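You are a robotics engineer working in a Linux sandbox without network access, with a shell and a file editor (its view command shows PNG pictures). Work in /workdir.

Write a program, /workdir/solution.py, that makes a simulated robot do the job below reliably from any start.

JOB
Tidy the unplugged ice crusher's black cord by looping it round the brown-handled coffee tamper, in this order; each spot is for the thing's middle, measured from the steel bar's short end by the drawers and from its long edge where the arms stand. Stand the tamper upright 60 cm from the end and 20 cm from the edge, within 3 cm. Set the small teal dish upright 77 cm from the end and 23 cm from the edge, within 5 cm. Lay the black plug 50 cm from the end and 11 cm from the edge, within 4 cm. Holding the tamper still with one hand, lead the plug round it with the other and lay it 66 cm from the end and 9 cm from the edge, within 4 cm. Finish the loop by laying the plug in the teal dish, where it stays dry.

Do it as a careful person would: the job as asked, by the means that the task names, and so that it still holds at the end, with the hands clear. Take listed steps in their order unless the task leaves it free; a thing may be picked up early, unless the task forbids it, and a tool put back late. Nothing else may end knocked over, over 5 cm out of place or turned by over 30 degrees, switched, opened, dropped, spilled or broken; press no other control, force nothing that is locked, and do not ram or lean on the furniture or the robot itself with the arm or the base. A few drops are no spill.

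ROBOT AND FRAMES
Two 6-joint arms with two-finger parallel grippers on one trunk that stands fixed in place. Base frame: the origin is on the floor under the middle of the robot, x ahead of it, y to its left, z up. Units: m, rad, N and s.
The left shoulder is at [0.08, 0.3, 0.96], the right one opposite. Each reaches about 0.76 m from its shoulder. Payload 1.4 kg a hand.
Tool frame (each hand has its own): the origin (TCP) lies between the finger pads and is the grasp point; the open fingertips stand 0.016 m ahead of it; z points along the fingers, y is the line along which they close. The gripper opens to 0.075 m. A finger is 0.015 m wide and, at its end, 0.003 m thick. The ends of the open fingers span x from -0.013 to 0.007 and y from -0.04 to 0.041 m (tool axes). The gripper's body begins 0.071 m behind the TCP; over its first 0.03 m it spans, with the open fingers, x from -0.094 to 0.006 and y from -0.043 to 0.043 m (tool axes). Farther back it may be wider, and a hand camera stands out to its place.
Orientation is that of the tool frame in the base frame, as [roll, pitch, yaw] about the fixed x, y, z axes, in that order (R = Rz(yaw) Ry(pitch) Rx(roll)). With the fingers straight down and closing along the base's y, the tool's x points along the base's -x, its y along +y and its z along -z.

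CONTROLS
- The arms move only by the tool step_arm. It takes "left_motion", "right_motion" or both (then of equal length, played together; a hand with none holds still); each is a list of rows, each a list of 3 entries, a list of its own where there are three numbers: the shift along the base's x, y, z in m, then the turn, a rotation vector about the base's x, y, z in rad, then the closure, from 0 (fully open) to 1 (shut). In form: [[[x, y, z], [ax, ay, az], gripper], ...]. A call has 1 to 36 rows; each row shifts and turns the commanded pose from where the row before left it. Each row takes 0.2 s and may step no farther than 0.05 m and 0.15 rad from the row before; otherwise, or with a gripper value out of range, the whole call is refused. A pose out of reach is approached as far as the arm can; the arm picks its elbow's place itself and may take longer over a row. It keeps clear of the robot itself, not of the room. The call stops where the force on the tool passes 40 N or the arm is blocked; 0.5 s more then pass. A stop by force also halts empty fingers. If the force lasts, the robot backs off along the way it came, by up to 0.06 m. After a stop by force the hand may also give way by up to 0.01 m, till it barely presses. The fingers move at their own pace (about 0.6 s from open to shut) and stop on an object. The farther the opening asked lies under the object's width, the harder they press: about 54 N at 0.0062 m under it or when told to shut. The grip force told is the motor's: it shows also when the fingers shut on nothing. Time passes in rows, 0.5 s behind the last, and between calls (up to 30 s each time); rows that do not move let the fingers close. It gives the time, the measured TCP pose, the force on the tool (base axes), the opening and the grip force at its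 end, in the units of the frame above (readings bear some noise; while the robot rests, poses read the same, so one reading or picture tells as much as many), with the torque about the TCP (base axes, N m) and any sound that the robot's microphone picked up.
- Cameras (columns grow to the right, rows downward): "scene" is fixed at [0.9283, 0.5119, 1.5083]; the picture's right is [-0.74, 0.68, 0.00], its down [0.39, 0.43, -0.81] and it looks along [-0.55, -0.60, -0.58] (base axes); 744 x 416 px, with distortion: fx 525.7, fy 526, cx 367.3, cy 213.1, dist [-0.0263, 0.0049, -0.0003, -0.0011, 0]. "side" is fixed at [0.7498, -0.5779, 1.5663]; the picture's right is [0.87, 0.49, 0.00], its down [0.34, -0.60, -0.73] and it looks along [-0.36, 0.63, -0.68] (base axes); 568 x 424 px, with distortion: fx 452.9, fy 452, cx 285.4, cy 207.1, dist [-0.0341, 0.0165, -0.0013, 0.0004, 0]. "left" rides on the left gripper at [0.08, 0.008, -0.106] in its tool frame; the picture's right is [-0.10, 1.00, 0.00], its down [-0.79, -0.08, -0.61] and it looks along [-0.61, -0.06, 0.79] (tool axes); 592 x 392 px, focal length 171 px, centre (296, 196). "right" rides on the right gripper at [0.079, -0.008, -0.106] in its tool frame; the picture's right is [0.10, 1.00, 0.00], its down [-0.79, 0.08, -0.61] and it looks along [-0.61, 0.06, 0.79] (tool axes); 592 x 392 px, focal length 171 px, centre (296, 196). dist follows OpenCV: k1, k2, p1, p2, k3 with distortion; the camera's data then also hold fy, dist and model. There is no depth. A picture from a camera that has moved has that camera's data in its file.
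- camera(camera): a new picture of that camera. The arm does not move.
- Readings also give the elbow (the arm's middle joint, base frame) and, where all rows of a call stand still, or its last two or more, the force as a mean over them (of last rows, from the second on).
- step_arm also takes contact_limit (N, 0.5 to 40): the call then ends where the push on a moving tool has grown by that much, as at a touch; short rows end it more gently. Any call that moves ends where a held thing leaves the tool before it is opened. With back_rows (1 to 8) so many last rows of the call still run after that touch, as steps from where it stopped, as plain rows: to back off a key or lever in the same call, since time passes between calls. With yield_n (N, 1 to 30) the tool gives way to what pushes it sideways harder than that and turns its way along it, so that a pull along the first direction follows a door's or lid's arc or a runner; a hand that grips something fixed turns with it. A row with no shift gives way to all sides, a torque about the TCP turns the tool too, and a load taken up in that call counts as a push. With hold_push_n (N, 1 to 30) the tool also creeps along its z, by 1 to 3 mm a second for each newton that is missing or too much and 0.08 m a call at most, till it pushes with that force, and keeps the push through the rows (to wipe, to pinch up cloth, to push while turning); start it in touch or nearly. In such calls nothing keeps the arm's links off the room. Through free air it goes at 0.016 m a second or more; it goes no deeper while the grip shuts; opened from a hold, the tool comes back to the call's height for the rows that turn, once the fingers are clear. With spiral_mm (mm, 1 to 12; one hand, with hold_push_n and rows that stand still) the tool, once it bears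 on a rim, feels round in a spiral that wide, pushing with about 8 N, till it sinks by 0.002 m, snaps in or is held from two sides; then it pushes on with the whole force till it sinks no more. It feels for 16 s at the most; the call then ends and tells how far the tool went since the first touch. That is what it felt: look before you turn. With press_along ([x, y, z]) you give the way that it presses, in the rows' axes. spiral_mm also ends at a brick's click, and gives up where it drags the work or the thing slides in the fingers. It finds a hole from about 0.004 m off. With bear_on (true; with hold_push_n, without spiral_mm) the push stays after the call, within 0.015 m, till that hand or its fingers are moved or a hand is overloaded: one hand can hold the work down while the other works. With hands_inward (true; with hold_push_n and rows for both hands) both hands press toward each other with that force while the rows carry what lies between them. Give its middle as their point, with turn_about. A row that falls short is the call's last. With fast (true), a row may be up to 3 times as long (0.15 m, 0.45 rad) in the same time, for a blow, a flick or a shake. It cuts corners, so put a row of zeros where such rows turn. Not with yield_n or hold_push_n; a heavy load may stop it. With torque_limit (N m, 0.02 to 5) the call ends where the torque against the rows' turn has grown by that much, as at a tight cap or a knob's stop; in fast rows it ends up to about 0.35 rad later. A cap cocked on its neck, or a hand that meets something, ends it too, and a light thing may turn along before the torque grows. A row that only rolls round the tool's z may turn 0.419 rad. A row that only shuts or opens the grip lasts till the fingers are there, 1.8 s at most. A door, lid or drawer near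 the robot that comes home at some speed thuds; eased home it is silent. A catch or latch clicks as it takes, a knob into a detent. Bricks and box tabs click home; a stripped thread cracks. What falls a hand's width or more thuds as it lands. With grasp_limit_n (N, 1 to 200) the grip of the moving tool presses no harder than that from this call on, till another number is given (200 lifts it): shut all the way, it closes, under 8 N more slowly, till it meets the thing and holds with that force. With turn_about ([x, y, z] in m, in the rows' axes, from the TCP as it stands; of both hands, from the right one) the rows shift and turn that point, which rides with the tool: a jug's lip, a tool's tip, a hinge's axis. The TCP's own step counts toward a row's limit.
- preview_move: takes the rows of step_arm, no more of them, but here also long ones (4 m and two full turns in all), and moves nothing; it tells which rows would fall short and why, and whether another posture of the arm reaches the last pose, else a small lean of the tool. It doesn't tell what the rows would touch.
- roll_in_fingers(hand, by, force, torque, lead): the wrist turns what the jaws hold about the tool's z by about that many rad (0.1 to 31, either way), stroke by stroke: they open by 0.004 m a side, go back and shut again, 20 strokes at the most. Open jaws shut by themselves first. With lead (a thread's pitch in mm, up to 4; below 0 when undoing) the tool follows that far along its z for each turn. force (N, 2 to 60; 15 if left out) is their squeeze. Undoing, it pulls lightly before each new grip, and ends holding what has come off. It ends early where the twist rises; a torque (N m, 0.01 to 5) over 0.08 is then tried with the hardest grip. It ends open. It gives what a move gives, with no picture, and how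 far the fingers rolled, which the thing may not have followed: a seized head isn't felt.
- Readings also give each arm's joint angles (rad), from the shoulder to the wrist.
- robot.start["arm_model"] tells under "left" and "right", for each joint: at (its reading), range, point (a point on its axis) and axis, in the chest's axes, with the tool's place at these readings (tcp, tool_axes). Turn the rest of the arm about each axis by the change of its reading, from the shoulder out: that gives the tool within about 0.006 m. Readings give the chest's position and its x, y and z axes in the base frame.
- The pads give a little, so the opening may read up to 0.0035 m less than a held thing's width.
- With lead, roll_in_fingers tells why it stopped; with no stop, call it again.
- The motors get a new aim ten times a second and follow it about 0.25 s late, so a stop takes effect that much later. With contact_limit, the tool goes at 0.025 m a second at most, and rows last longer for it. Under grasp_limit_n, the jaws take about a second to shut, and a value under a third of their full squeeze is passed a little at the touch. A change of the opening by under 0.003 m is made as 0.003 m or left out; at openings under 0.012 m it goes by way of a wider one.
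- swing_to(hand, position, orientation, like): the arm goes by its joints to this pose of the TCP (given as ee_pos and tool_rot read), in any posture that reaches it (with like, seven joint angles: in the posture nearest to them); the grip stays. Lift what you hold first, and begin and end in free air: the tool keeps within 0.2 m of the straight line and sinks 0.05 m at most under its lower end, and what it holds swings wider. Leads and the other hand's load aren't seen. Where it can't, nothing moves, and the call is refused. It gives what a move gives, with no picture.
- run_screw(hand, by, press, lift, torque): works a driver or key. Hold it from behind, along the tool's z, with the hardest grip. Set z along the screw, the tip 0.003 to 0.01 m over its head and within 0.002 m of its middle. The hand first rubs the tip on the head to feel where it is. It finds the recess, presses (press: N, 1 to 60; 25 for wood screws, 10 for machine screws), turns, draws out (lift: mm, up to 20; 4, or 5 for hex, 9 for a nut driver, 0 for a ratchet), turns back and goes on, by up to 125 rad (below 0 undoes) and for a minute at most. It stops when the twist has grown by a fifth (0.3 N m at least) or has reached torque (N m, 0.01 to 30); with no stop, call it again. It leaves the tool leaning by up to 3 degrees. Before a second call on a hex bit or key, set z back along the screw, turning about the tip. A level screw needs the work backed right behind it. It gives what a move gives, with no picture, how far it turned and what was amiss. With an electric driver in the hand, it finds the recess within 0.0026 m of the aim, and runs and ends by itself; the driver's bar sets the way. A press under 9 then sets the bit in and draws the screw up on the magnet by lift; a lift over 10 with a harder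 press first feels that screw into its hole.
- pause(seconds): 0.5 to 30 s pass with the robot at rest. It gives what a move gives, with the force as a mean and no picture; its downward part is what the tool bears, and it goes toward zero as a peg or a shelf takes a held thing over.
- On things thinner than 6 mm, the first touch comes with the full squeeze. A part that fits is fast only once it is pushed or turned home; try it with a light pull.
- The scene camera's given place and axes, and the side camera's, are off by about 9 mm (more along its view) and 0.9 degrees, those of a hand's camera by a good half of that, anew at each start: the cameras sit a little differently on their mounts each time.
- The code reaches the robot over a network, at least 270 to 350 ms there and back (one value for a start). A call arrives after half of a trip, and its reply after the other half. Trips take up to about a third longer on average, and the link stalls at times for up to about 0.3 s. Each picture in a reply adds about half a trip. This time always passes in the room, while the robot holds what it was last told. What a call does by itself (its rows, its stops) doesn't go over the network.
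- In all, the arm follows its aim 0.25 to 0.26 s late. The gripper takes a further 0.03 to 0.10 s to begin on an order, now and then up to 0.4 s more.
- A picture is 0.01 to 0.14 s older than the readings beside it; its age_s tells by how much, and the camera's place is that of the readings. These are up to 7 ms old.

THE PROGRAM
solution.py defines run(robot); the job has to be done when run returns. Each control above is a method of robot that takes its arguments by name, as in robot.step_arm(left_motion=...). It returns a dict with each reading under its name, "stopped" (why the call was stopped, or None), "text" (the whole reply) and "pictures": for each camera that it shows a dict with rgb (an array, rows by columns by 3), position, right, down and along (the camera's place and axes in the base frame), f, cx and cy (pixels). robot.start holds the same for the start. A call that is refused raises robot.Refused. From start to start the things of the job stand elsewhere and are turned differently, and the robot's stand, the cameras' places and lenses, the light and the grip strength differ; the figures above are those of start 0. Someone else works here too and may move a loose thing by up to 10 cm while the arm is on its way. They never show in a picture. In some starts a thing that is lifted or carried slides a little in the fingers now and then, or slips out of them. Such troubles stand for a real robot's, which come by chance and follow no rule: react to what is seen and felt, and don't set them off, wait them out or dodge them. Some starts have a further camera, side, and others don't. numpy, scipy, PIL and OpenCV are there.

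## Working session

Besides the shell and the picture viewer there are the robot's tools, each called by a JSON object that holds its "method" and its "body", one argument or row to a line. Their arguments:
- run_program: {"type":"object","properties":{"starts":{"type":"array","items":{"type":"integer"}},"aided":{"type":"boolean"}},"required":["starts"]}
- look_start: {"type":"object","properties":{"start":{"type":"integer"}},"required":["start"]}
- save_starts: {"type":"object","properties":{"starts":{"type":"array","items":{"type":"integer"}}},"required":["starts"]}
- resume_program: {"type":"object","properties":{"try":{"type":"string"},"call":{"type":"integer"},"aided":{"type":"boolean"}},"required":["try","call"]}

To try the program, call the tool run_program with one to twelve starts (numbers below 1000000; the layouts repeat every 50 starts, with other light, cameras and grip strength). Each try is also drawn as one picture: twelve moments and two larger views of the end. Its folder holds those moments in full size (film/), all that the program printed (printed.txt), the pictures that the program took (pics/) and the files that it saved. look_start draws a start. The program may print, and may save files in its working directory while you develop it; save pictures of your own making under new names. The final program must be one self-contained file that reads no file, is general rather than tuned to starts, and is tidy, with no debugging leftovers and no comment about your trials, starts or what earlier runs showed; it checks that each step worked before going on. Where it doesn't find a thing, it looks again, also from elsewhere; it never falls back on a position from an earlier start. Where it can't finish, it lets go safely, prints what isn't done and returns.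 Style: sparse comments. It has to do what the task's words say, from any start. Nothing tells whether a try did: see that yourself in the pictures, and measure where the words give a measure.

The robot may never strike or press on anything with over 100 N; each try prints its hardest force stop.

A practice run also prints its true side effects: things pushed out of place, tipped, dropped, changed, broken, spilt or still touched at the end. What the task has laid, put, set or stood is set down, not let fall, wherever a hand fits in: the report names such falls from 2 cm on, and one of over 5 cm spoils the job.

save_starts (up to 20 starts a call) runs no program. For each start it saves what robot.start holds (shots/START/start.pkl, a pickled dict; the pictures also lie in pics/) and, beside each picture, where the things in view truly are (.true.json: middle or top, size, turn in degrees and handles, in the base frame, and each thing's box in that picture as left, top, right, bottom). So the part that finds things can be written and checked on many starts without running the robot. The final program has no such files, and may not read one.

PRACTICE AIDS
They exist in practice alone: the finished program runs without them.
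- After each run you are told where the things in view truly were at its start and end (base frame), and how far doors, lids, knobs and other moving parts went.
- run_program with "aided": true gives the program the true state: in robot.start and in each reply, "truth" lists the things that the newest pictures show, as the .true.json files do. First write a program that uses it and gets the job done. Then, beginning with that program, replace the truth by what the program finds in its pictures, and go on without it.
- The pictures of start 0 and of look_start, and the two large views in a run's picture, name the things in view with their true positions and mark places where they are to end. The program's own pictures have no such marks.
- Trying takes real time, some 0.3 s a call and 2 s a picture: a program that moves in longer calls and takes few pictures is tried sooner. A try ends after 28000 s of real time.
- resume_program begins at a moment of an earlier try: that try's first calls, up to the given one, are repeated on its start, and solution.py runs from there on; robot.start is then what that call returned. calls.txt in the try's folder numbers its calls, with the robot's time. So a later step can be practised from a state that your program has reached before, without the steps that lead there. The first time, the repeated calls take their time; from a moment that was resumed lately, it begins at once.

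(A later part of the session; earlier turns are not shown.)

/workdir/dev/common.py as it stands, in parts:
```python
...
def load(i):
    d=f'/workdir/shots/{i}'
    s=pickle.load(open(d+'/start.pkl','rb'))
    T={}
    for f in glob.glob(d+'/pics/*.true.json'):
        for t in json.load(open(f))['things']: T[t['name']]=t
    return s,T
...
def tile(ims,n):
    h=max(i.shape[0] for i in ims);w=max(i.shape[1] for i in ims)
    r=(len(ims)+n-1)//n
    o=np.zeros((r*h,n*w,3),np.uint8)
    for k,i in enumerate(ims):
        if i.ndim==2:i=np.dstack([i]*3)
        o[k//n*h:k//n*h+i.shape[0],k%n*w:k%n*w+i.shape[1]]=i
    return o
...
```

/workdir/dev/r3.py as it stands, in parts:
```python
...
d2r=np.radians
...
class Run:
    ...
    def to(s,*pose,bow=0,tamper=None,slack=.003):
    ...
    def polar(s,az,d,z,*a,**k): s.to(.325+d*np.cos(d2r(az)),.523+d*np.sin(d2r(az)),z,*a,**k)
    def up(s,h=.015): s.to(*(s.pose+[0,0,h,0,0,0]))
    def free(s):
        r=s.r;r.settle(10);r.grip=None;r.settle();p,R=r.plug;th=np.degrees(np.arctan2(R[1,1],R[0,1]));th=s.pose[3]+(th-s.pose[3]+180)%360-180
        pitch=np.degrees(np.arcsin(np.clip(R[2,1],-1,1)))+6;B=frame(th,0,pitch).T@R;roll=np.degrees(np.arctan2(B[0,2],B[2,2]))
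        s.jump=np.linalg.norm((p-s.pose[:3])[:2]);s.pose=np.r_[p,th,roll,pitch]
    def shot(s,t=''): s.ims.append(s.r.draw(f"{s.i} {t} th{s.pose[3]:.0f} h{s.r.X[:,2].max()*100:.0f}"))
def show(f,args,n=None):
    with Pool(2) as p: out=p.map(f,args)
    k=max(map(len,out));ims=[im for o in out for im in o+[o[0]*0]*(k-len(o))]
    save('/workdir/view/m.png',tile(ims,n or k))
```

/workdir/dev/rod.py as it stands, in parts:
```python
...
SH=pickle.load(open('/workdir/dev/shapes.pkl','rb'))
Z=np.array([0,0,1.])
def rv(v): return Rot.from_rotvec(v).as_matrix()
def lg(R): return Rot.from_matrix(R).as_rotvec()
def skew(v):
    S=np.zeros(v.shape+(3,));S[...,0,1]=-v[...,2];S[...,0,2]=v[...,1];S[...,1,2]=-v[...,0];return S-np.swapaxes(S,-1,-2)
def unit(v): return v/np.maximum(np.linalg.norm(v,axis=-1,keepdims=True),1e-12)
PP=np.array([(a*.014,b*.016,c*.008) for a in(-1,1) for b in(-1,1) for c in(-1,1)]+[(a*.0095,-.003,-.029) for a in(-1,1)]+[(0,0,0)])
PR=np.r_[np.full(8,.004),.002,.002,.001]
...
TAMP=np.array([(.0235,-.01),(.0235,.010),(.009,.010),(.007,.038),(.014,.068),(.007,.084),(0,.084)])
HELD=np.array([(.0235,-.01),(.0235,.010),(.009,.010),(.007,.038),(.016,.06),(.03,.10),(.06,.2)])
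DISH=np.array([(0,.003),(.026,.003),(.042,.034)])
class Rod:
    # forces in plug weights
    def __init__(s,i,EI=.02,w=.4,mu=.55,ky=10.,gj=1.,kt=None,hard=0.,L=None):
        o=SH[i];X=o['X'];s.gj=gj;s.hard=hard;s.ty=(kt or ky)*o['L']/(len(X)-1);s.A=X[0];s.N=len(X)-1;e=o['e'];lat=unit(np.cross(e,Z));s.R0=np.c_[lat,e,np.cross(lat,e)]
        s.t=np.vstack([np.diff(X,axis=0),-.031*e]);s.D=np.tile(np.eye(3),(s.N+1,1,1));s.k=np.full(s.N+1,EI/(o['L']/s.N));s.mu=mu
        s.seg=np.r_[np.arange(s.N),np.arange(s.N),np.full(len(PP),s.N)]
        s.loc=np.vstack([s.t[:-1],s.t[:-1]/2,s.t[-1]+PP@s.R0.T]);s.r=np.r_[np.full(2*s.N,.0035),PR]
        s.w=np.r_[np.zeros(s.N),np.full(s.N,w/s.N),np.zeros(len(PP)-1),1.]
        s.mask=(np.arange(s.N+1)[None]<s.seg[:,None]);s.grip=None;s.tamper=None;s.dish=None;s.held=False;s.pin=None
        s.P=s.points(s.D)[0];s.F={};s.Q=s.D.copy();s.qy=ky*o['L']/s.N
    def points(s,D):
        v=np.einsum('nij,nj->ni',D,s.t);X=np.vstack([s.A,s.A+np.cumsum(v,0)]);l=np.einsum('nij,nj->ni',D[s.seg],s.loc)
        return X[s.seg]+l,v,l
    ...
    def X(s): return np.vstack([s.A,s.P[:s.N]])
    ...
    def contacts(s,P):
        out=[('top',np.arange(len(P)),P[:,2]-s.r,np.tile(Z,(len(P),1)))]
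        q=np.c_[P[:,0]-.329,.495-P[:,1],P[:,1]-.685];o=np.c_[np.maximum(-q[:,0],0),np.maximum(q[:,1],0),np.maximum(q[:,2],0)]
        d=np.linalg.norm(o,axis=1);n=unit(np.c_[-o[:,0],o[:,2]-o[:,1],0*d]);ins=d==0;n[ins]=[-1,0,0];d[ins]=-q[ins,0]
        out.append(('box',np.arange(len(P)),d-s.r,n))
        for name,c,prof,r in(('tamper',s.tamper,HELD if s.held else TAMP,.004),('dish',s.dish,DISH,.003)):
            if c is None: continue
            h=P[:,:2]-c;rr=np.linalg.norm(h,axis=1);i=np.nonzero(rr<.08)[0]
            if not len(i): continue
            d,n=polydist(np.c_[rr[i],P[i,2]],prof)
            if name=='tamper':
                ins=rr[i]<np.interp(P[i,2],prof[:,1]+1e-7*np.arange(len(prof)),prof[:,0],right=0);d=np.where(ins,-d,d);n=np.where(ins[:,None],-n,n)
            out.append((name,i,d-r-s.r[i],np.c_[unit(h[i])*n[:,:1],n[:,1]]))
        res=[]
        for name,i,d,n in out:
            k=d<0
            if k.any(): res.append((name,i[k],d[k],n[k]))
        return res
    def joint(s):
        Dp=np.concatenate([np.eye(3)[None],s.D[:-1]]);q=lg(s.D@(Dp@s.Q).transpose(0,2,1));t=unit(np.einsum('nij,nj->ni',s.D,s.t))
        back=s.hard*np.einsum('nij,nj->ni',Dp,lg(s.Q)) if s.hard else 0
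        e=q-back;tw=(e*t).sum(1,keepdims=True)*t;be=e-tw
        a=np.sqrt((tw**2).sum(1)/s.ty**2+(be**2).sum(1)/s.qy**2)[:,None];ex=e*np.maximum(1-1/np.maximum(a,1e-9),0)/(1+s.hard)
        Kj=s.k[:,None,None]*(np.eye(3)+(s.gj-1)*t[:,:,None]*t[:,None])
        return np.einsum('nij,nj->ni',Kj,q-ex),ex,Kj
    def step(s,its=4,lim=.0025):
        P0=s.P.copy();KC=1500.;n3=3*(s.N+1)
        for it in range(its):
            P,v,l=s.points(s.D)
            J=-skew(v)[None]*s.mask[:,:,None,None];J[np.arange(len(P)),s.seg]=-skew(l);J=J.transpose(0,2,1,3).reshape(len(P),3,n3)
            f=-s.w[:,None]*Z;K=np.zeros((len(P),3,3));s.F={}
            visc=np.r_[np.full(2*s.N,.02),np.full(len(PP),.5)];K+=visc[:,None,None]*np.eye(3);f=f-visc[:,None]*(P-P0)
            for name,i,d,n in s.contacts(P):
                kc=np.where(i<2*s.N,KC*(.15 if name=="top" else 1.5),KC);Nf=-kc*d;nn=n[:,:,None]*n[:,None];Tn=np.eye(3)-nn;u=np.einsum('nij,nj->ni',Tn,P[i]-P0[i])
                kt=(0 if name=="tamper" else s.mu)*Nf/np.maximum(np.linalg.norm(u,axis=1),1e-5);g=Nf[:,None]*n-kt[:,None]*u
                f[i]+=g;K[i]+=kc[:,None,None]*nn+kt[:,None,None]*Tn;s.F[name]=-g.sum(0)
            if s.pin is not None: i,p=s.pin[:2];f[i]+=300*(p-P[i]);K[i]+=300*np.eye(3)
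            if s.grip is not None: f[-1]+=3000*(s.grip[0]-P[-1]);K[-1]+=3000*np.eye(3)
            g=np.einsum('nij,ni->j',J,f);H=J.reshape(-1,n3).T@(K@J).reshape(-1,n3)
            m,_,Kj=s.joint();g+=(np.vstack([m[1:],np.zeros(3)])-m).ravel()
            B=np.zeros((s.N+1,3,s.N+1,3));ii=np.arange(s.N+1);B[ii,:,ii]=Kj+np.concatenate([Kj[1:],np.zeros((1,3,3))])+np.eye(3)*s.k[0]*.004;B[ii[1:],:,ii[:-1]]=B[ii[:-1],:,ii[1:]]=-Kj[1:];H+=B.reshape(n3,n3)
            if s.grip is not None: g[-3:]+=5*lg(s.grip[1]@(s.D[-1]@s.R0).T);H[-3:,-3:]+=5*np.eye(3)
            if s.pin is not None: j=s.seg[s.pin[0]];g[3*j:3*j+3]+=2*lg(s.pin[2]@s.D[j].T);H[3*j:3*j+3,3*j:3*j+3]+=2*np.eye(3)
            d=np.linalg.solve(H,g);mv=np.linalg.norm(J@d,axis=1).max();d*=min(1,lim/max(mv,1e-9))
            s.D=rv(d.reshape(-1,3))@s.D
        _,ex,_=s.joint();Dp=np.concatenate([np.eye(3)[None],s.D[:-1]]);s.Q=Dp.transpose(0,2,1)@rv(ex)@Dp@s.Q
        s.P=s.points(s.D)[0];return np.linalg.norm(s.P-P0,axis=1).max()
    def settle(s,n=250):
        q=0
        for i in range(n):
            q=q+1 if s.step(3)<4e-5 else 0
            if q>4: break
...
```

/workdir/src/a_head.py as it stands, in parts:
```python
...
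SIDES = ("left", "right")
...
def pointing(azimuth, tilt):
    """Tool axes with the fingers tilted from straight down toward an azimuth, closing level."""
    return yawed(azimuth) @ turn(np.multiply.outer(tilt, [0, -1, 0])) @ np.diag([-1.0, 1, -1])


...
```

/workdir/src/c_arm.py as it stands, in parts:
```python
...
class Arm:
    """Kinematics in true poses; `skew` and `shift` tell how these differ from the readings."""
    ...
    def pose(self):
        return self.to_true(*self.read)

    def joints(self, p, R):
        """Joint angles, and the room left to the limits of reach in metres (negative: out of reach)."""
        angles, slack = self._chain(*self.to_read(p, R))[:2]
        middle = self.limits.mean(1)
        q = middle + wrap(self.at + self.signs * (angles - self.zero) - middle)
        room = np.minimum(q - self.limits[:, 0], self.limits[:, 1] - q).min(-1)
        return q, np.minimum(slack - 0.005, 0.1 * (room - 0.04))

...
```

View /workdir/view/m.png

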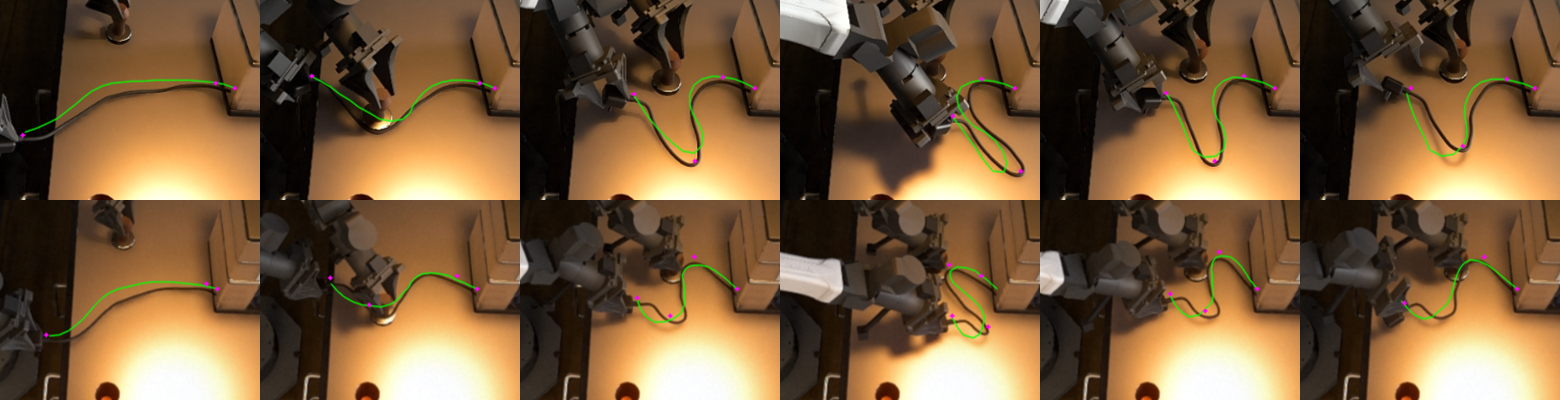

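```bash
cd /workdir && tail -32 runs/014_start13/calls.txt | head -14 | tr '\n' ';'; grep -n -A4 "== w28" runs/014_start13/notes.txt | cut -c1-150
cat > dev/exp4.py <<'E'
def run(robot):
    def t():
        r=robot.camera(camera='scene');print([(x['centre'],x.get('yaw'),x.get('tilt')) for x in r['truth'] if 'crusher plug' in x['name']])
    t()
    for _ in range(6): robot.pause(seconds=30)
    t();robot.step_arm(right_motion=[[[0,0,0],[0,0,0],.2]]*3);robot.step_arm(right_motion=[[[-.005,0,.012],[0,0,0],.2]]*6);t()
E
cp dev/exp4.py solution.py
```

```text
39 62.1 s step_arm;40 62.6 s camera;41 63.2 s camera;42 68.9 s step_arm;43 69.3 s camera;44 69.9 s camera;45 74.0 s step_arm;46 74.4 s camera;47 75.0 s camera;48 78.7 s step_arm;49 79.1 s camera;50 79.6 s camera;51 81.1 s step_arm;52 81.4 s camera;44:== w28
45-  step right 3 t 84.0 [0.4646, -0.1944, 0.9334] F [3.2, 0.1, -0.1] w 0.06 0.0 
46-  step right 6 t 86.7 [0.4286, -0.2003, 0.9887] F [2.1, 0.5, 0.5] w 0.06 0.1 
47-  step right 3 t 88.4 [0.4289, -0.2002, 0.9896] F [1.9, 0.7, -0.9] w 0.075 0.0 
48-== free
```

{"method": "resume_program", "body": {
  "try": "014_start13",
  "call": 52,
  "aided": true
}}

```text
start 13: the program ran to its end; ended at 273 s after 11 calls; force stops 0; side effects: tamper is still touched; picture: runs/015_start13/film.png
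truly, at the start (base frame, m): coffee tamper middle [0.454, -0.014, 0.944], turned -166.0 degrees; steel bar top top [0.73, 0.45, 0.9], turned -90.0 degrees; olive dish middle [0.459, 0.226, 0.918], turned -86.0 degrees; ice crusher plug middle [0.578, -0.263, 0.921], turned 135.0 degrees; copper jigger middle [0.45, -0.4, 0.943], turned 90.0 degrees; spoon drawer middle [0.573, -0.4, 0.722], slid to 0.0 (shut 0.0, open 0.46); ice crusher cord middle [0.617, -0.126, 0.916]; ice maker flap middle [0.341, 0.665, 0.671], turned to -0.0 degrees (shut 0.0, open 95.0); juice cupboard door middle [0.36, 0.139, 0.474], turned to 0.0 degrees (shut 0.0, open 105.0)
truly, at the end (base frame, m): coffee tamper middle [0.557, -0.093, 0.944], turned -136.0 degrees; steel bar top top [0.73, 0.45, 0.9], turned -90.0 degrees; olive dish middle [0.459, 0.226, 0.918], turned -86.0 degrees; ice crusher plug middle [0.421, -0.22, 0.92], turned 120.0 degrees; ice crusher cord middle [0.573, -0.15, 0.923]; copper jigger middle [0.45, -0.4, 0.943], turned 90.0 degrees; ice crusher middle [0.795, -0.1, 1.06], turned 90.0 degrees; crushed ice bin middle [0.839, -0.1, 0.973], turned 90.0 degrees; ice crusher hopper drawer middle [0.827, -0.1, 1.161], slid to 0.0 (shut 0.0, open 0.17); spoon drawer middle [0.573, -0.4, 0.722], slid to 0.0 (shut 0.0, open 0.46); juice carton middle [0.462, 0.121, 0.596], turned -93.0 degrees
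truly, parts that move: spoon drawer slides from 0 (shut) to 460 (open) mm: 0 at the start, 0 to 0 on the way, 0 at the end; ice maker flap turns from 0 (shut) to 95 (open) degrees: -0 at the start, -0 to -0 on the way, -0 at the end; juice cupboard door turns from 0 (shut) to 105 (open) degrees: 0 at the start, 0 to 0 on the way, 0 at the end; ice crusher hopper drawer slides from 0 (shut) to 170 (open) mm: 0 at the start, 0 to 0 on the way, 0 at the end
[([0.469, -0.194, 0.923], 110.0, 9)]
[([0.467, -0.193, 0.924], 109.0, 9)]
[([0.421, -0.22, 0.92], 120.0, 21)]
```

```bash
cd /workdir/dev && python - <<'E'
s=open('rod.py').read()
s=s.replace("""def rv(v): return Rot.from_rotvec(v).as_matrix()
def lg(R): return Rot.from_matrix(R).as_rotvec()
""","""I3=np.eye(3);EPS=np.zeros((3,9));EPS[2,1]=EPS[0,5]=EPS[1,6]=-1;EPS[2,3]=EPS[0,7]=EPS[1,2]=1
def rv(v):
    v=np.asarray(v,float);a=np.sqrt((v*v).sum(-1))[...,None,None]+1e-12;S=(v@EPS).reshape(v.shape+(3,))/a;return I3+np.sin(a)*S+(1-np.cos(a))*(S@S)
def lg(R):
    F=R.reshape(R.shape[:-2]+(9,));v=F@EPS.T*.5;n=np.sqrt((v*v).sum(-1))+1e-12;return v*(np.arctan2(n,(F[...,0]+F[...,4]+F[...,8]-1)/2)/n)[...,None]
""")
a=s.index("def skew(v)");b=s.index("PP=np.array")
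s=s[:a]+"""def skew(v): return (v@EPS).reshape(v.shape+(3,))
def unit(v): return v/np.maximum(np.sqrt((v*v).sum(-1))[...,None],1e-12)
"""+s[b:]
s=s.replace("EI=.02,w=.4,mu=.55,ky=10.,gj=1.,kt=None,hard=0.","EI=.05,w=.4,mu=.55,ky=10.,gj=.8,kt=None,hard=.07")
s=s.replace("""        q=np.c_[P[:,0]-.329,.495-P[:,1],P[:,1]-.685];o=np.c_[np.maximum(-q[:,0],0),np.maximum(q[:,1],0),np.maximum(q[:,2],0)]
        d=np.linalg.norm(o,axis=1);n=unit(np.c_[-o[:,0],o[:,2]-o[:,1],0*d]);ins=d==0;n[ins]=[-1,0,0];d[ins]=-q[ins,0]
        out.append(('box',np.arange(len(P)),d-s.r,n))
""","""        i=np.nonzero(P[:,0]>.325)[0]
        if len(i):
            Pi=P[i];q=np.c_[Pi[:,0]-.329,.495-Pi[:,1],Pi[:,1]-.685];o=np.maximum(q*[-1,1,1],0)
            d=np.linalg.norm(o,axis=1);n=unit(np.c_[-o[:,0],o[:,2]-o[:,1],0*d]);ins=d==0;n[ins]=[-1,0,0];d[ins]=-q[ins,0]
            out.append(('box',i,d-s.r[i],n))
""")
s=s.replace("i=np.nonzero(rr<.08)[0]","i=np.nonzero(rr<np.where(P[:,2]>.07,.07,.035 if name=='tamper' else .052))[0]")
s=s.replace("np.tile(Z,(len(P),1)))]","s.ZZ)]").replace("s.P=s.points(s.D)[0];s.F={}","s.ZZ=np.tile(Z,(len(s.r),1));s.visc=np.r_[np.full(2*s.N,.02),np.full(len(PP),.5)];s.slide={};s.P=s.points(s.D)[0];s.F={}")
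s=s.replace("visc=np.r_[np.full(2*s.N,.02),np.full(len(PP),.5)];K+=","visc=s.visc;K+=").replace("np.eye(3)[None]","I3[None]").replace("np.eye(3)","I3").replace("I3=I3","I3=np.eye(3)")
s=s.replace("        s.P=s.points(s.D)[0];return","""        for name,mu in s.slide.items():
            f=s.F.get(name)
            if f is not None:
                a=np.linalg.norm(f[:2]);ex=a-mu+.5*f[2]
                if ex>0: setattr(s,name,getattr(s,name)+f[:2]/a*min(.001,ex*.0005))
        s.P=s.points(s.D)[0];return""")
open('rod.py','w').write(s)
E
cat > r7.py <<'E'
from r3 import *
A=np.array
def job(i,P,draw=True,**k):
    s=Run(i,**k);r=s.r;res={};D=SH[i]['L']+.031;sh=(lambda t='':s.shot(t)) if draw else (lambda t='':0)
    s.up(.02);s.polar(P['az'],D-P['slack'],.05,P['th0']);r.tamper=A([.14,.68]);r.held=True
    for k,w in enumerate(P['post']):
        s.to(w[0],w[1],.045,w[2],tamper=A(w[3:5]))
        if k==P['show']: sh(f'F{s.maxF:.0f}')
    res['F0']=s.maxF;r.held=False;r.slide={'tamper':P['mt']};t0=r.tamper.copy();r.settle(20)
    def lay(name,ws,spot,z=.031):
        s.to(*s.pose[:2],ws[0][3] if len(ws[0])>3 else .045,s.pose[3])
        for w in ws: s.to(w[0],w[1],w[3] if len(w)>3 else .045,w[2],tamper=A(w[4:6]) if len(w)>4 else None)
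        s.to(*s.pose[:2],z,s.pose[3]);s.free();res[name]=s.pose[:2]-spot
    lay('s3',P['s3'],(.11,.5));res['t3']=r.tamper-t0;sh(f"e{np.linalg.norm(res['s3'])*100:.0f} t{np.linalg.norm(res['t3'])*100:.0f}")
    r.tamper=t0.copy() if np.linalg.norm(res['t3'])<.004 else r.tamper;r.held=True;r.slide={}
    lay('s4',P['s4'],(.09,.66));res['F4']=np.linalg.norm(r.F.get('tamper',np.zeros(3))[:2]);sh(f"e{np.linalg.norm(res['s4'])*100:.0f} F{res['F4']:.1f}")
    r.dish=A([.23,.77]);lay('s5',P['s5'],(.23,.77),.04);r.held=False;r.settle(20)
    res['F5']=[np.linalg.norm(r.F.get(n,np.zeros(3))[:2]) for n in('tamper','dish')];res['z5']=s.pose[2];res['top']=r.X[:,2].max();sh(f"e{np.linalg.norm(res['s5'])*100:.0f} F{res['F5'][0]:.1f} {res['F5'][1]:.1f}")
    return s.ims if draw else res
P=dict(az=200,slack=.025,th0=15,mt=3.,show=2,
  post=[(-.06,.42,10,.2,.58),(-.05,.46,0,.2,.53),(-.02,.53,0,.13,.46),(.03,.5,-10,.18,.52),(.06,.48,-20,.2,.6)],
  s3=[(.21,.46,-30),(.12,.5,-30)],s4=[(.08,.58,-20),(.09,.68,-20)],s5=[(.15,.75,-70,.075),(.27,.76,-100,.075),(.23,.77,-90,.075)])
def f(i): return job(i,P)
if __name__=='__main__':
    t=time.time();show(f,[0,1,3,5,7,8,9,10,12,13,16,17,21,27,31,35,37,45],8);print(time.time()-t)
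E
export OMP_NUM_THREADS=1 OPENBLAS_NUM_THREADS=1; python r7.py
```

```text
12.314409255981445
```

View /workdir/view/m.png

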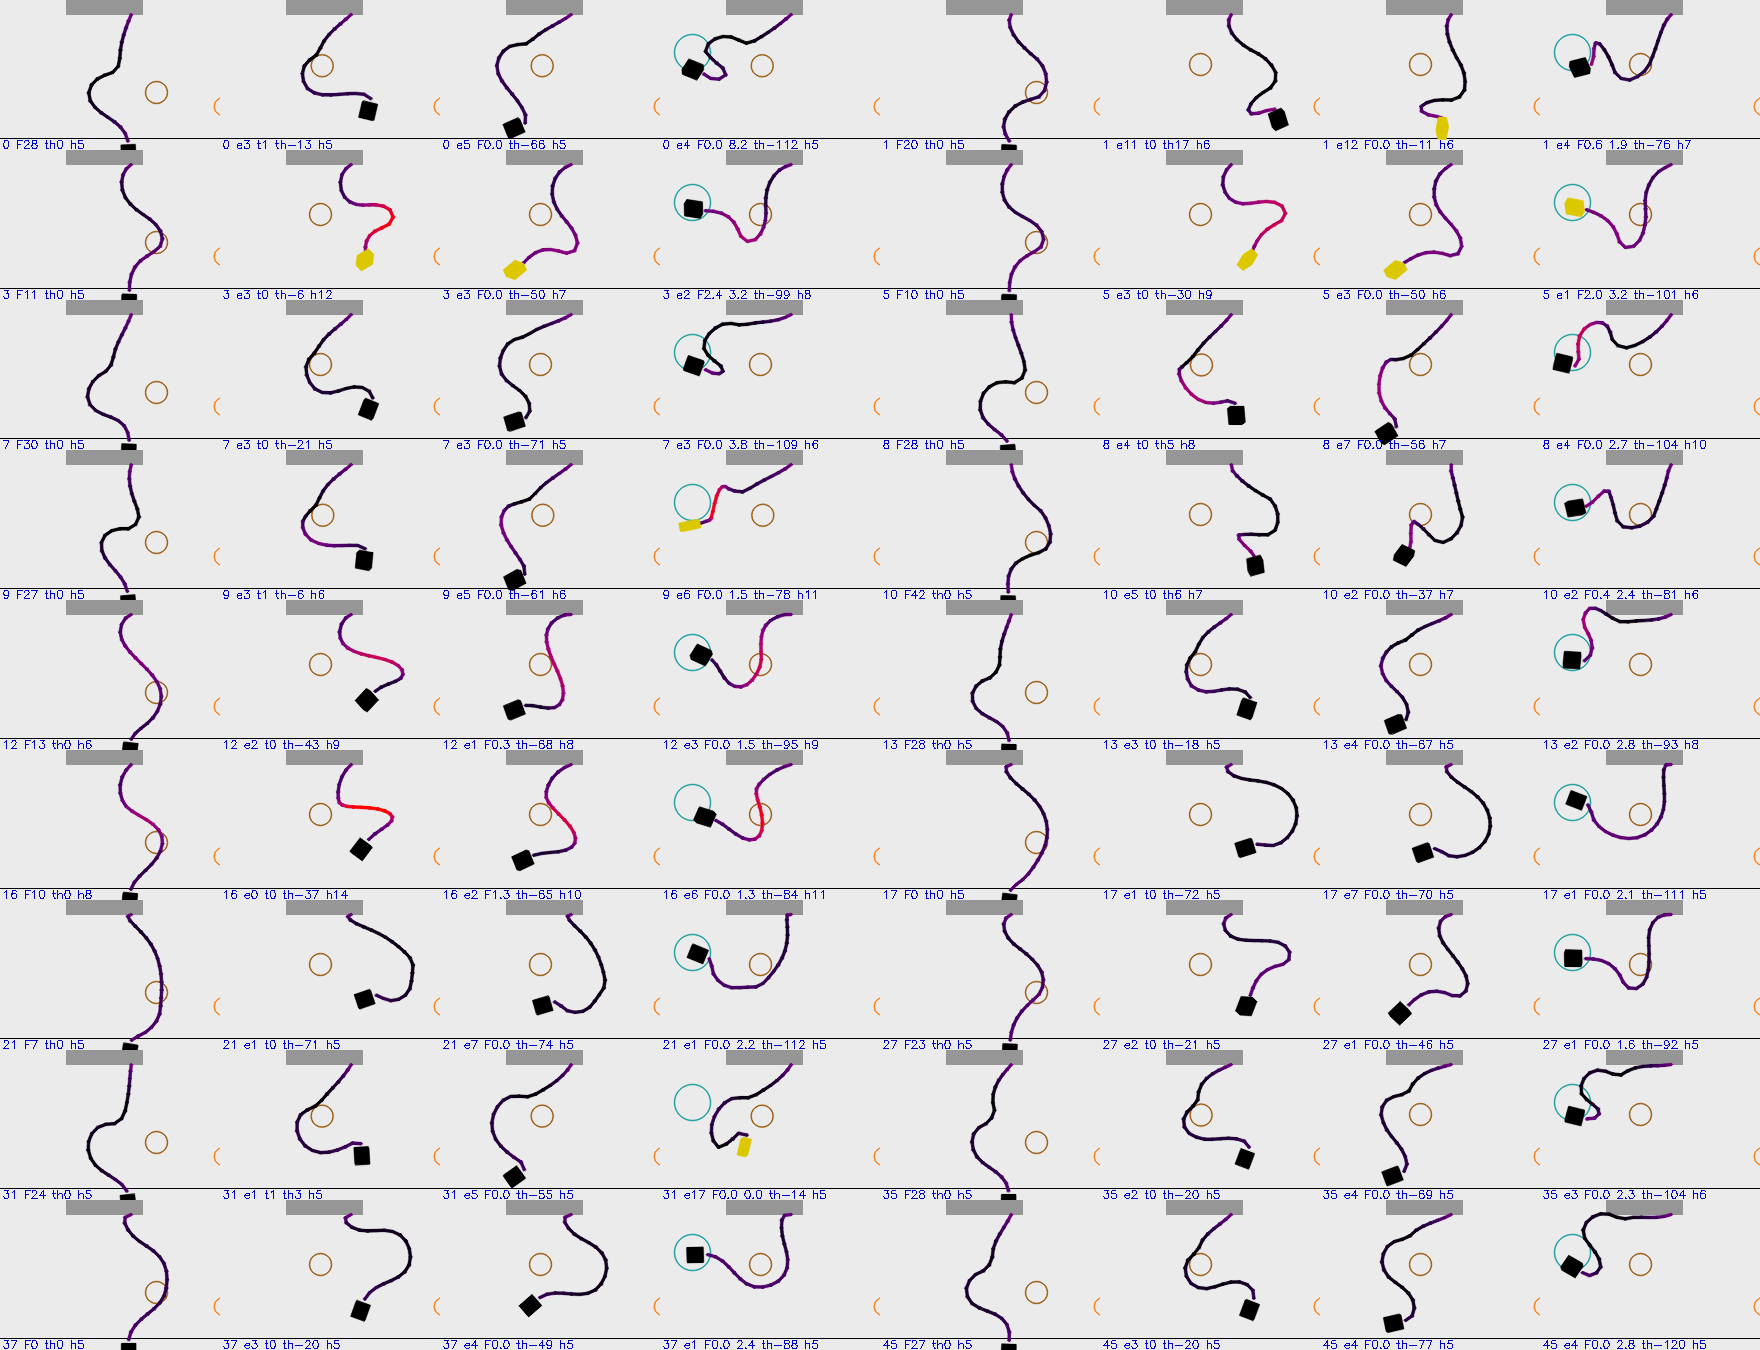

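```bash
cd /workdir/dev && sed -i 's/(.15 if name=="top" else 1.5)/(.5 if name=="top" else 10)/; s/3000\*(s.grip\[0\]/8000*(s.grip[0]/; s/K\[-1\]+=3000/K[-1]+=8000/; s/g\[-3:\]+=5\*lg/g[-3:]+=15*lg/; s/H\[-3:,-3:\]+=5\*/H[-3:,-3:]+=15*/' rod.py && cat > r8.py <<'E'
from r7 import *
P2=dict(az=200,slack=.025,th0=15,mt=3.,show=3,
  post=[(-.06,.42,10,.22,.6),(-.03,.5,-20,.22,.47),(.0,.62,-60,.22,.45),(.1,.68,-110,.17,.46),(.22,.68,-150,.13,.5),(.15,.62,-130,.2,.6)],
  s3=[(.11,.5,-120)],s4=[(.08,.58,-130),(.09,.66,-140)],s5=[(.15,.75,-150,.075),(.23,.77,-160,.075)])
def f(a): return job(a[0],(P,P2)[a[1]])
if __name__=='__main__':
    t=time.time();show(f,[(i,m) for i in (0,1,5,7,8,10,13,16,31,45) for m in(0,1)],8);print(time.time()-t)
E
export OMP_NUM_THREADS=1 OPENBLAS_NUM_THREADS=1; python r8.py
```

```text
15.991514921188354
```

View /workdir/view/m.png

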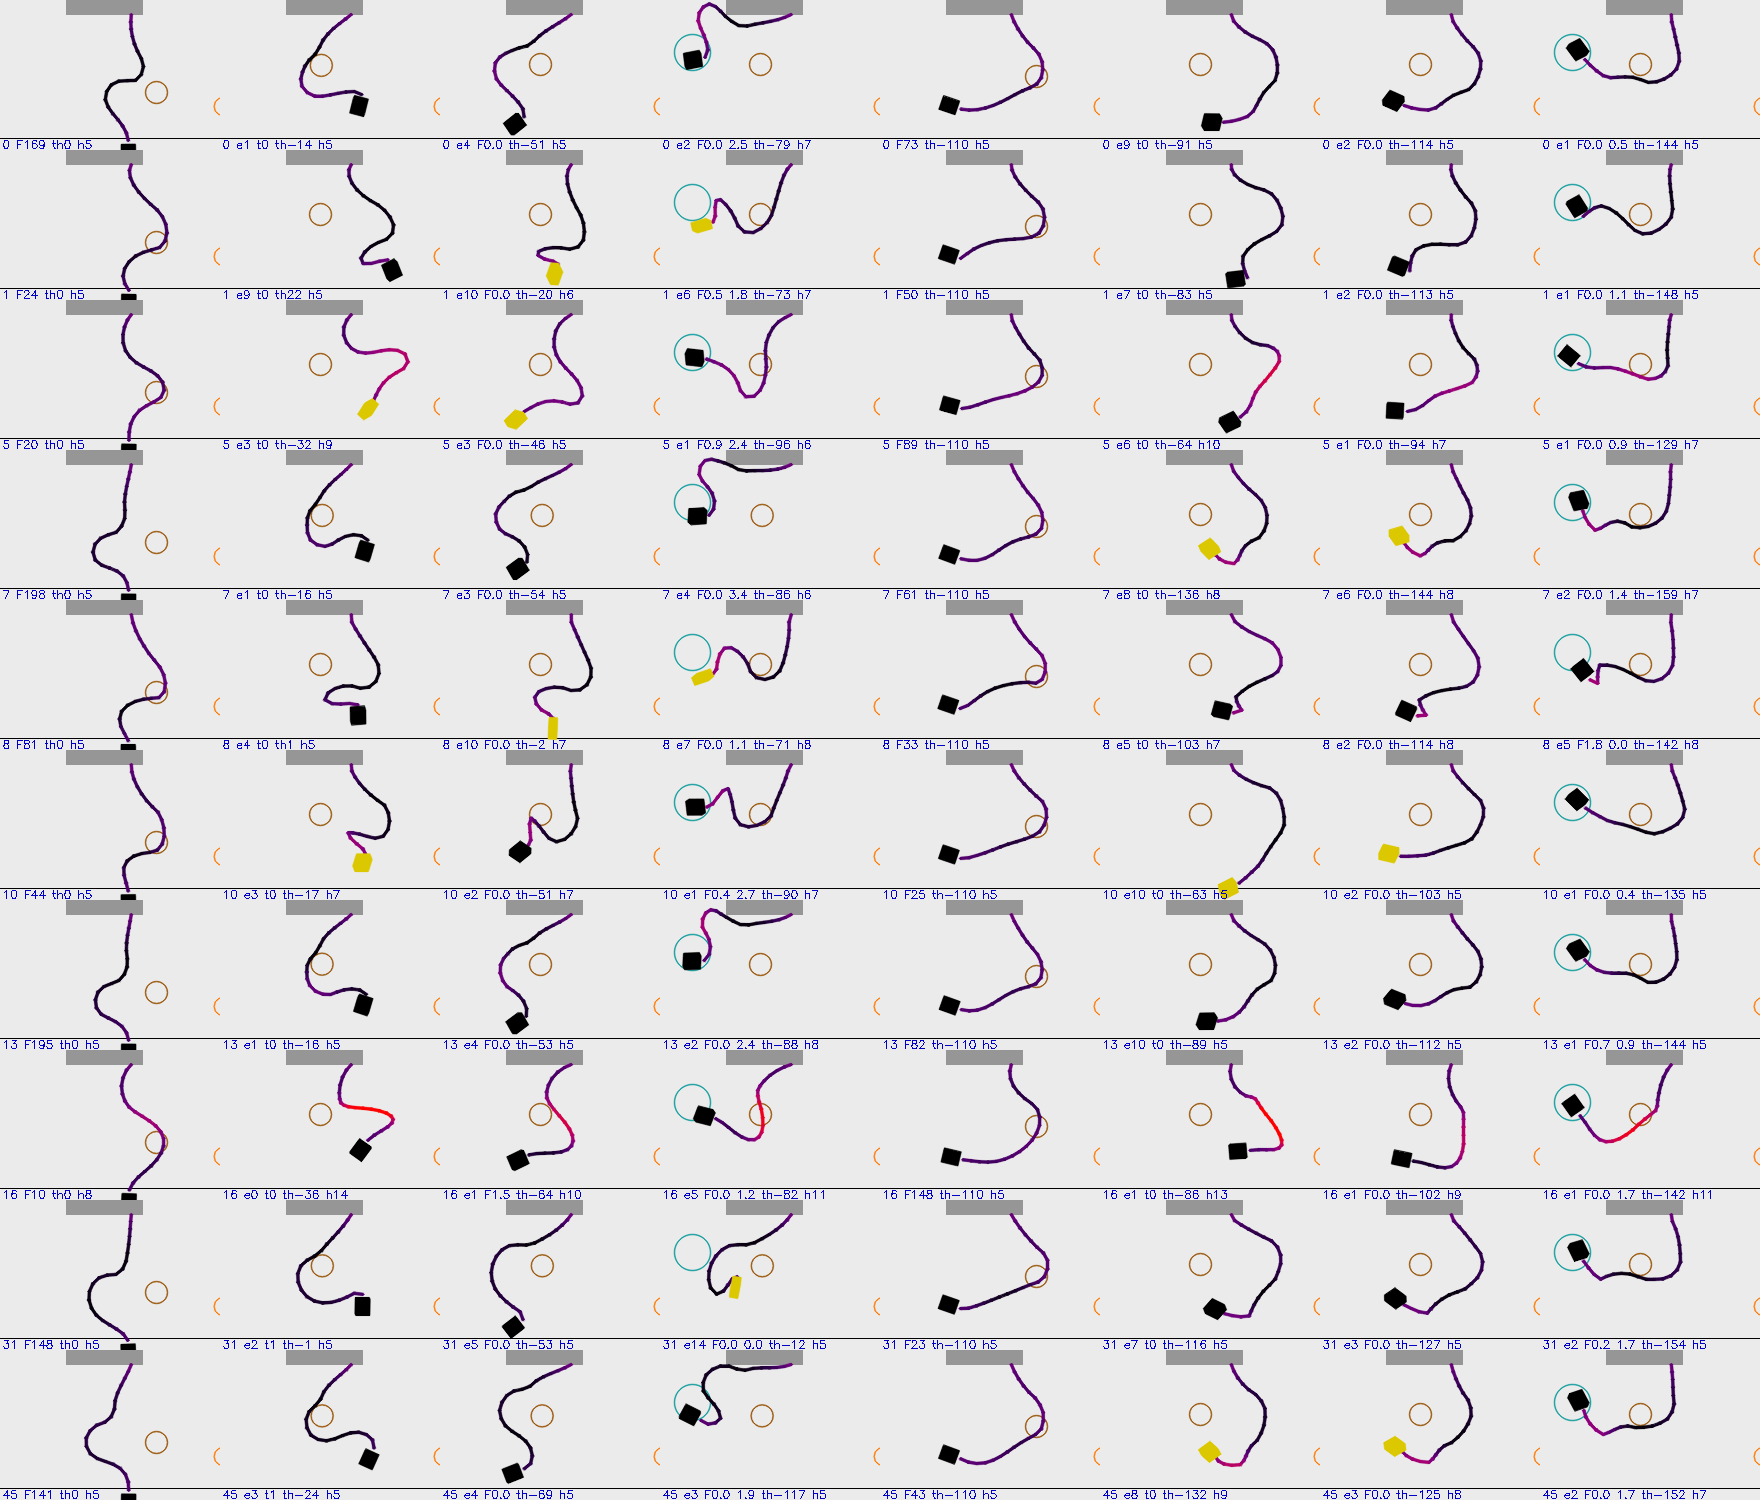

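```bash
cd /workdir && cat src/a_head.py src/b_world.py src/c_arm.py src/d_plan.py | grep -v '#DEV' > dev/core.py && cd dev && cat > k1.py <<'E'
from core import *
from common import load
s,T=load(9);arms={k:Arm(k,s['arm_model'][k],np.array(s['chest position'])) for k in SIDES}
def rng(arm,o,xy,z,tilt):
    az=np.arange(-200,160,5);R=pointing(np.radians(az),np.radians(np.full(len(az),tilt)));ok=arm.joints(np.tile(o+[*xy,z],(len(az),1)),R)[1]>.003
    return f"{az[ok].min():4d}..{az[ok].max():4d}" if ok.any() else '    --    '
if __name__=='__main__':
  for side,pts,z in(('left',[(-.1,.55),(-.03,.55),(.03,.6),(.08,.68),(.16,.66),(.22,.68),(.27,.72),(.23,.77)],.05),('right',[(.22,.58),(.22,.45),(.12,.48),(.11,.5),(.09,.66)],.02)):
    print(side,pts)
    for c in((.68,.4),(.73,.45),(.78,.4),(.83,.45)):
        o=np.r_[np.array(c)+[-.375,-1.143],.9]
        for tilt in(30,45,57) if side=='left' else (15,30,45): print(c,tilt,' | '.join(rng(arms[side],o,p,z,tilt) for p in pts))
E
python k1.py
```

```text
left [(-0.1, 0.55), (-0.03, 0.55), (0.03, 0.6), (0.08, 0.68), (0.16, 0.66), (0.22, 0.68), (0.27, 0.72), (0.23, 0.77)]
(0.68, 0.4) 30 -130.. -15 | -105.. -30 | -110..  -5 | -120..  25 |  -55.. -30 |     --     |     --     |  -55..  -5
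(0.68, 0.4) 45 -145..  -5 | -125..  -5 | -125..  10 | -125..  25 |  -95..  10 |  -75..   0 |  -60..  -5 |  -85..  25
(0.68, 0.4) 57 -145..   0 | -135..   0 | -130..  10 | -125..  25 | -105..  20 |  -90..  15 |  -80..  15 |  -95..  35
(0.73, 0.45) 30 -140..   5 | -115..  -5 | -110..  10 | -110..  30 |     --     |     --     |     --     |     --    
(0.73, 0.45) 45 -140..  10 | -125..  10 | -120..  20 | -115..  35 |  -85..  15 |  -65..   0 |  -35.. -20 |  -70..  25
(0.73, 0.45) 57 -140..  10 | -130..  10 | -125..  20 | -115..  35 |  -95..  25 |  -80..  20 |  -65..  15 |  -80..  35
(0.78, 0.4) 30  -90.. -40 |     --     |     --     |  -45.. -35 |     --     |     --     |     --     |     --    
(0.78, 0.4) 45 -120..  -5 | -100.. -15 |  -95..  -5 |  -95..  10 |     --     |     --     |     --     |     --    
(0.78, 0.4) 57 -125..   0 | -110..  -5 | -105..   5 | -100..  20 |  -75..   0 |  -50.. -15 |     --     |  -65..  10
(0.83, 0.45) 30 -100.. -15 |     --     |     --     |     --     |     --     |     --     |     --     |     --    
(0.83, 0.45) 45 -120..   5 |  -95..  -5 |  -85..   0 |  -80..  15 |     --     |     --     |     --     |     --    
(0.83, 0.45) 57 -125..  10 | -110..   5 | -100..  15 |  -95..  25 |  -65..   0 |     --     |     --     |  -40..   5
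right [(0.22, 0.58), (0.22, 0.45), (0.12, 0.48), (0.11, 0.5), (0.09, 0.66)]
(0.68, 0.4) 15  -60..  90 |  -90..  95 | -105.. 115 | -100.. 120 |  -80.. 145
(0.68, 0.4) 30  -65..  95 |  -85..  85 |  -95.. 110 |  -95.. 110 |  -70.. 135
(0.68, 0.4) 45  -65..  95 |  -80..  85 |  -85.. 100 |  -85.. 100 |  -55.. 125
(0.73, 0.45) 15     --     |     --     | -100.. 125 |  -95.. 125 |  -55.. 125
(0.73, 0.45) 30  -20..  60 |  -55..  70 |  -85.. 110 |  -80.. 110 |  -50.. 120
(0.73, 0.45) 45  -40..  80 |  -65..  80 |  -75.. 100 |  -75.. 105 |  -45.. 115
(0.78, 0.4) 15     --     |     --     |  -85..  95 |  -90.. 105 |  -45.. 100
(0.78, 0.4) 30     --     |  -20..  25 |  -80..  90 |  -80..  95 |  -55.. 105
(0.78, 0.4) 45  -35..  60 |  -55..  55 |  -80..  85 |  -75..  90 |  -55.. 105
(0.83, 0.45) 15     --     |     --     |     --     |     --     |     --    
(0.83, 0.45) 30     --     |     --     |  -50..  70 |  -55..  75 |   -5..  65
(0.83, 0.45) 45     --     |  -25..  35 |  -60..  80 |  -60..  85 |  -30..  90
```

```bash
cd /workdir/dev && python - <<'E'
s=open('rod.py').read()
s=s.replace("DISH=np.array","POST=np.array([(.005,-.03),(.005,.03),(.007,.06),(.02,.10),(.05,.2)])\nDISH=np.array")
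s=s.replace("HELD if s.held else TAMP","POST if s.held=='post' else HELD if s.held else TAMP")
s=s.replace("8000*(s.grip[0]","s.kg*(s.grip[0]").replace("K[-1]+=8000","K[-1]+=s.kg").replace("s.slide={};","s.slide={};s.kg=2500;")
open('rod.py','w').write(s)
E
cat > r9.py <<'E'
from r3 import *
A=np.array;AN=A([.325,.523])
def ell(plug,th,az,L):
    e=A(plug)+.031*A([np.cos(d2r(th)),np.sin(d2r(th))])-AN;u=A([np.cos(d2r(az)),np.sin(d2r(az))])
    return AN+u*((L*L-e@e)/(2*(L-u@e)))
def job(i,P,draw=True,**k):
    s=Run(i,**k);r=s.r;res={};L=SH[i]['L'];sh=(lambda t='':s.shot(t)) if draw else (lambda t='':0)
    def lay(ws,z=.031):
        s.to(*s.pose[:2],ws[0][3] if len(ws[0])>3 else .045,*s.pose[3:])
        for w in ws: s.to(w[0],w[1],w[3] if len(w)>3 else .045,w[2])
        s.to(*s.pose[:2],z,s.pose[3]);s.free()
    err=lambda p:np.linalg.norm(s.pose[:2]-p)
    lay(P['h']);res['h']=s.pose.copy();sh(f"{s.pose[0]*100:.0f},{s.pose[1]*100:.0f}")
    s.up(.02);s.polar(P['az'],L+.031-P['slack']-.005,.05,-5);r.tamper=A([.16,.62]);r.held='post';s.to(*s.pose,tamper=A([.17,.555]))
    for n,(x,y,th,az) in enumerate(P['iron']):
        q=ell((x,y),th,az,L-P['slack']-.018);q0=r.tamper;p0=s.pose.copy()
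        s.to(x,y,.045,th,tamper=q)
    res['F0']=s.maxF;sh(f'F{s.maxF:.0f}');s.to(*s.pose,tamper=r.tamper*.6+.4*A([.2,.6]));r.tamper=None
    lay(P['e']);res['e']=s.pose.copy();res['clear']=np.linalg.norm(r.X[:,:2]-[.2,.6],axis=1).min();sh(f"{s.pose[0]*100:.0f},{s.pose[1]*100:.0f}")
    r.tamper=A([.2,.6]);r.held=False;r.slide={'tamper':3.};t0=r.tamper.copy();r.settle(20)
    lay(P['s3']);res['s3']=s.pose[:2]-(.11,.5);res['t3']=r.tamper-t0;sh(f"e{err((.11,.5))*100:.0f} t{np.linalg.norm(res['t3'])*100:.0f}")
    r.held=True;r.slide={}
    lay(P['s4']);res['s4']=s.pose[:2]-(.09,.66);res['F4']=np.linalg.norm(r.F.get('tamper',np.zeros(3))[:2]);sh(f"e{err((.09,.66))*100:.0f} F{res['F4']:.1f}")
    r.dish=A([.22,.78]);r.held=False;r.slide={'tamper':3.};t0=r.tamper.copy();lay(P['s5'],.04);res['t5']=r.tamper-t0;res['s5']=s.pose[:2]-r.dish
    res['F5']=[np.linalg.norm(r.F.get(n,np.zeros(3))[:2]) for n in('tamper','dish')];res['z5']=s.pose[2];res['top']=r.X[:,2].max();sh(f"e{err(r.dish)*100:.0f} t{np.linalg.norm(res['t5'])*100:.0f} F{res['F5'][1]:.1f}")
    return s.ims if draw else res
P=dict(h=[(.03,.5,-20),(.04,.64,-40)],az=177,slack=.005,
  iron=[(-.07,.6,-25,200),(0,.65,-45,212),(.07,.66,-60,220),(.07,.66,-65,214),(.07,.66,-70,207),(.07,.66,-75,200),(.07,.66,-80,193),(.07,.66,-80,186)],
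  e=[(.07,.585,-70)],s3=[(.11,.5,-60)],s4=[(.08,.58,-80),(.09,.66,-90)],s5=[(.15,.75,-70,.075),(.22,.78,-50,.075)])
def f(i): return job(i,P)
if __name__=='__main__':
    t=time.time();show(f,[0,1,3,5,8,10,13,16,17,31],6);print(time.time()-t)
E
export OMP_NUM_THREADS=1 OPENBLAS_NUM_THREADS=1; python r9.py
```

```text
9.74824833869934
```

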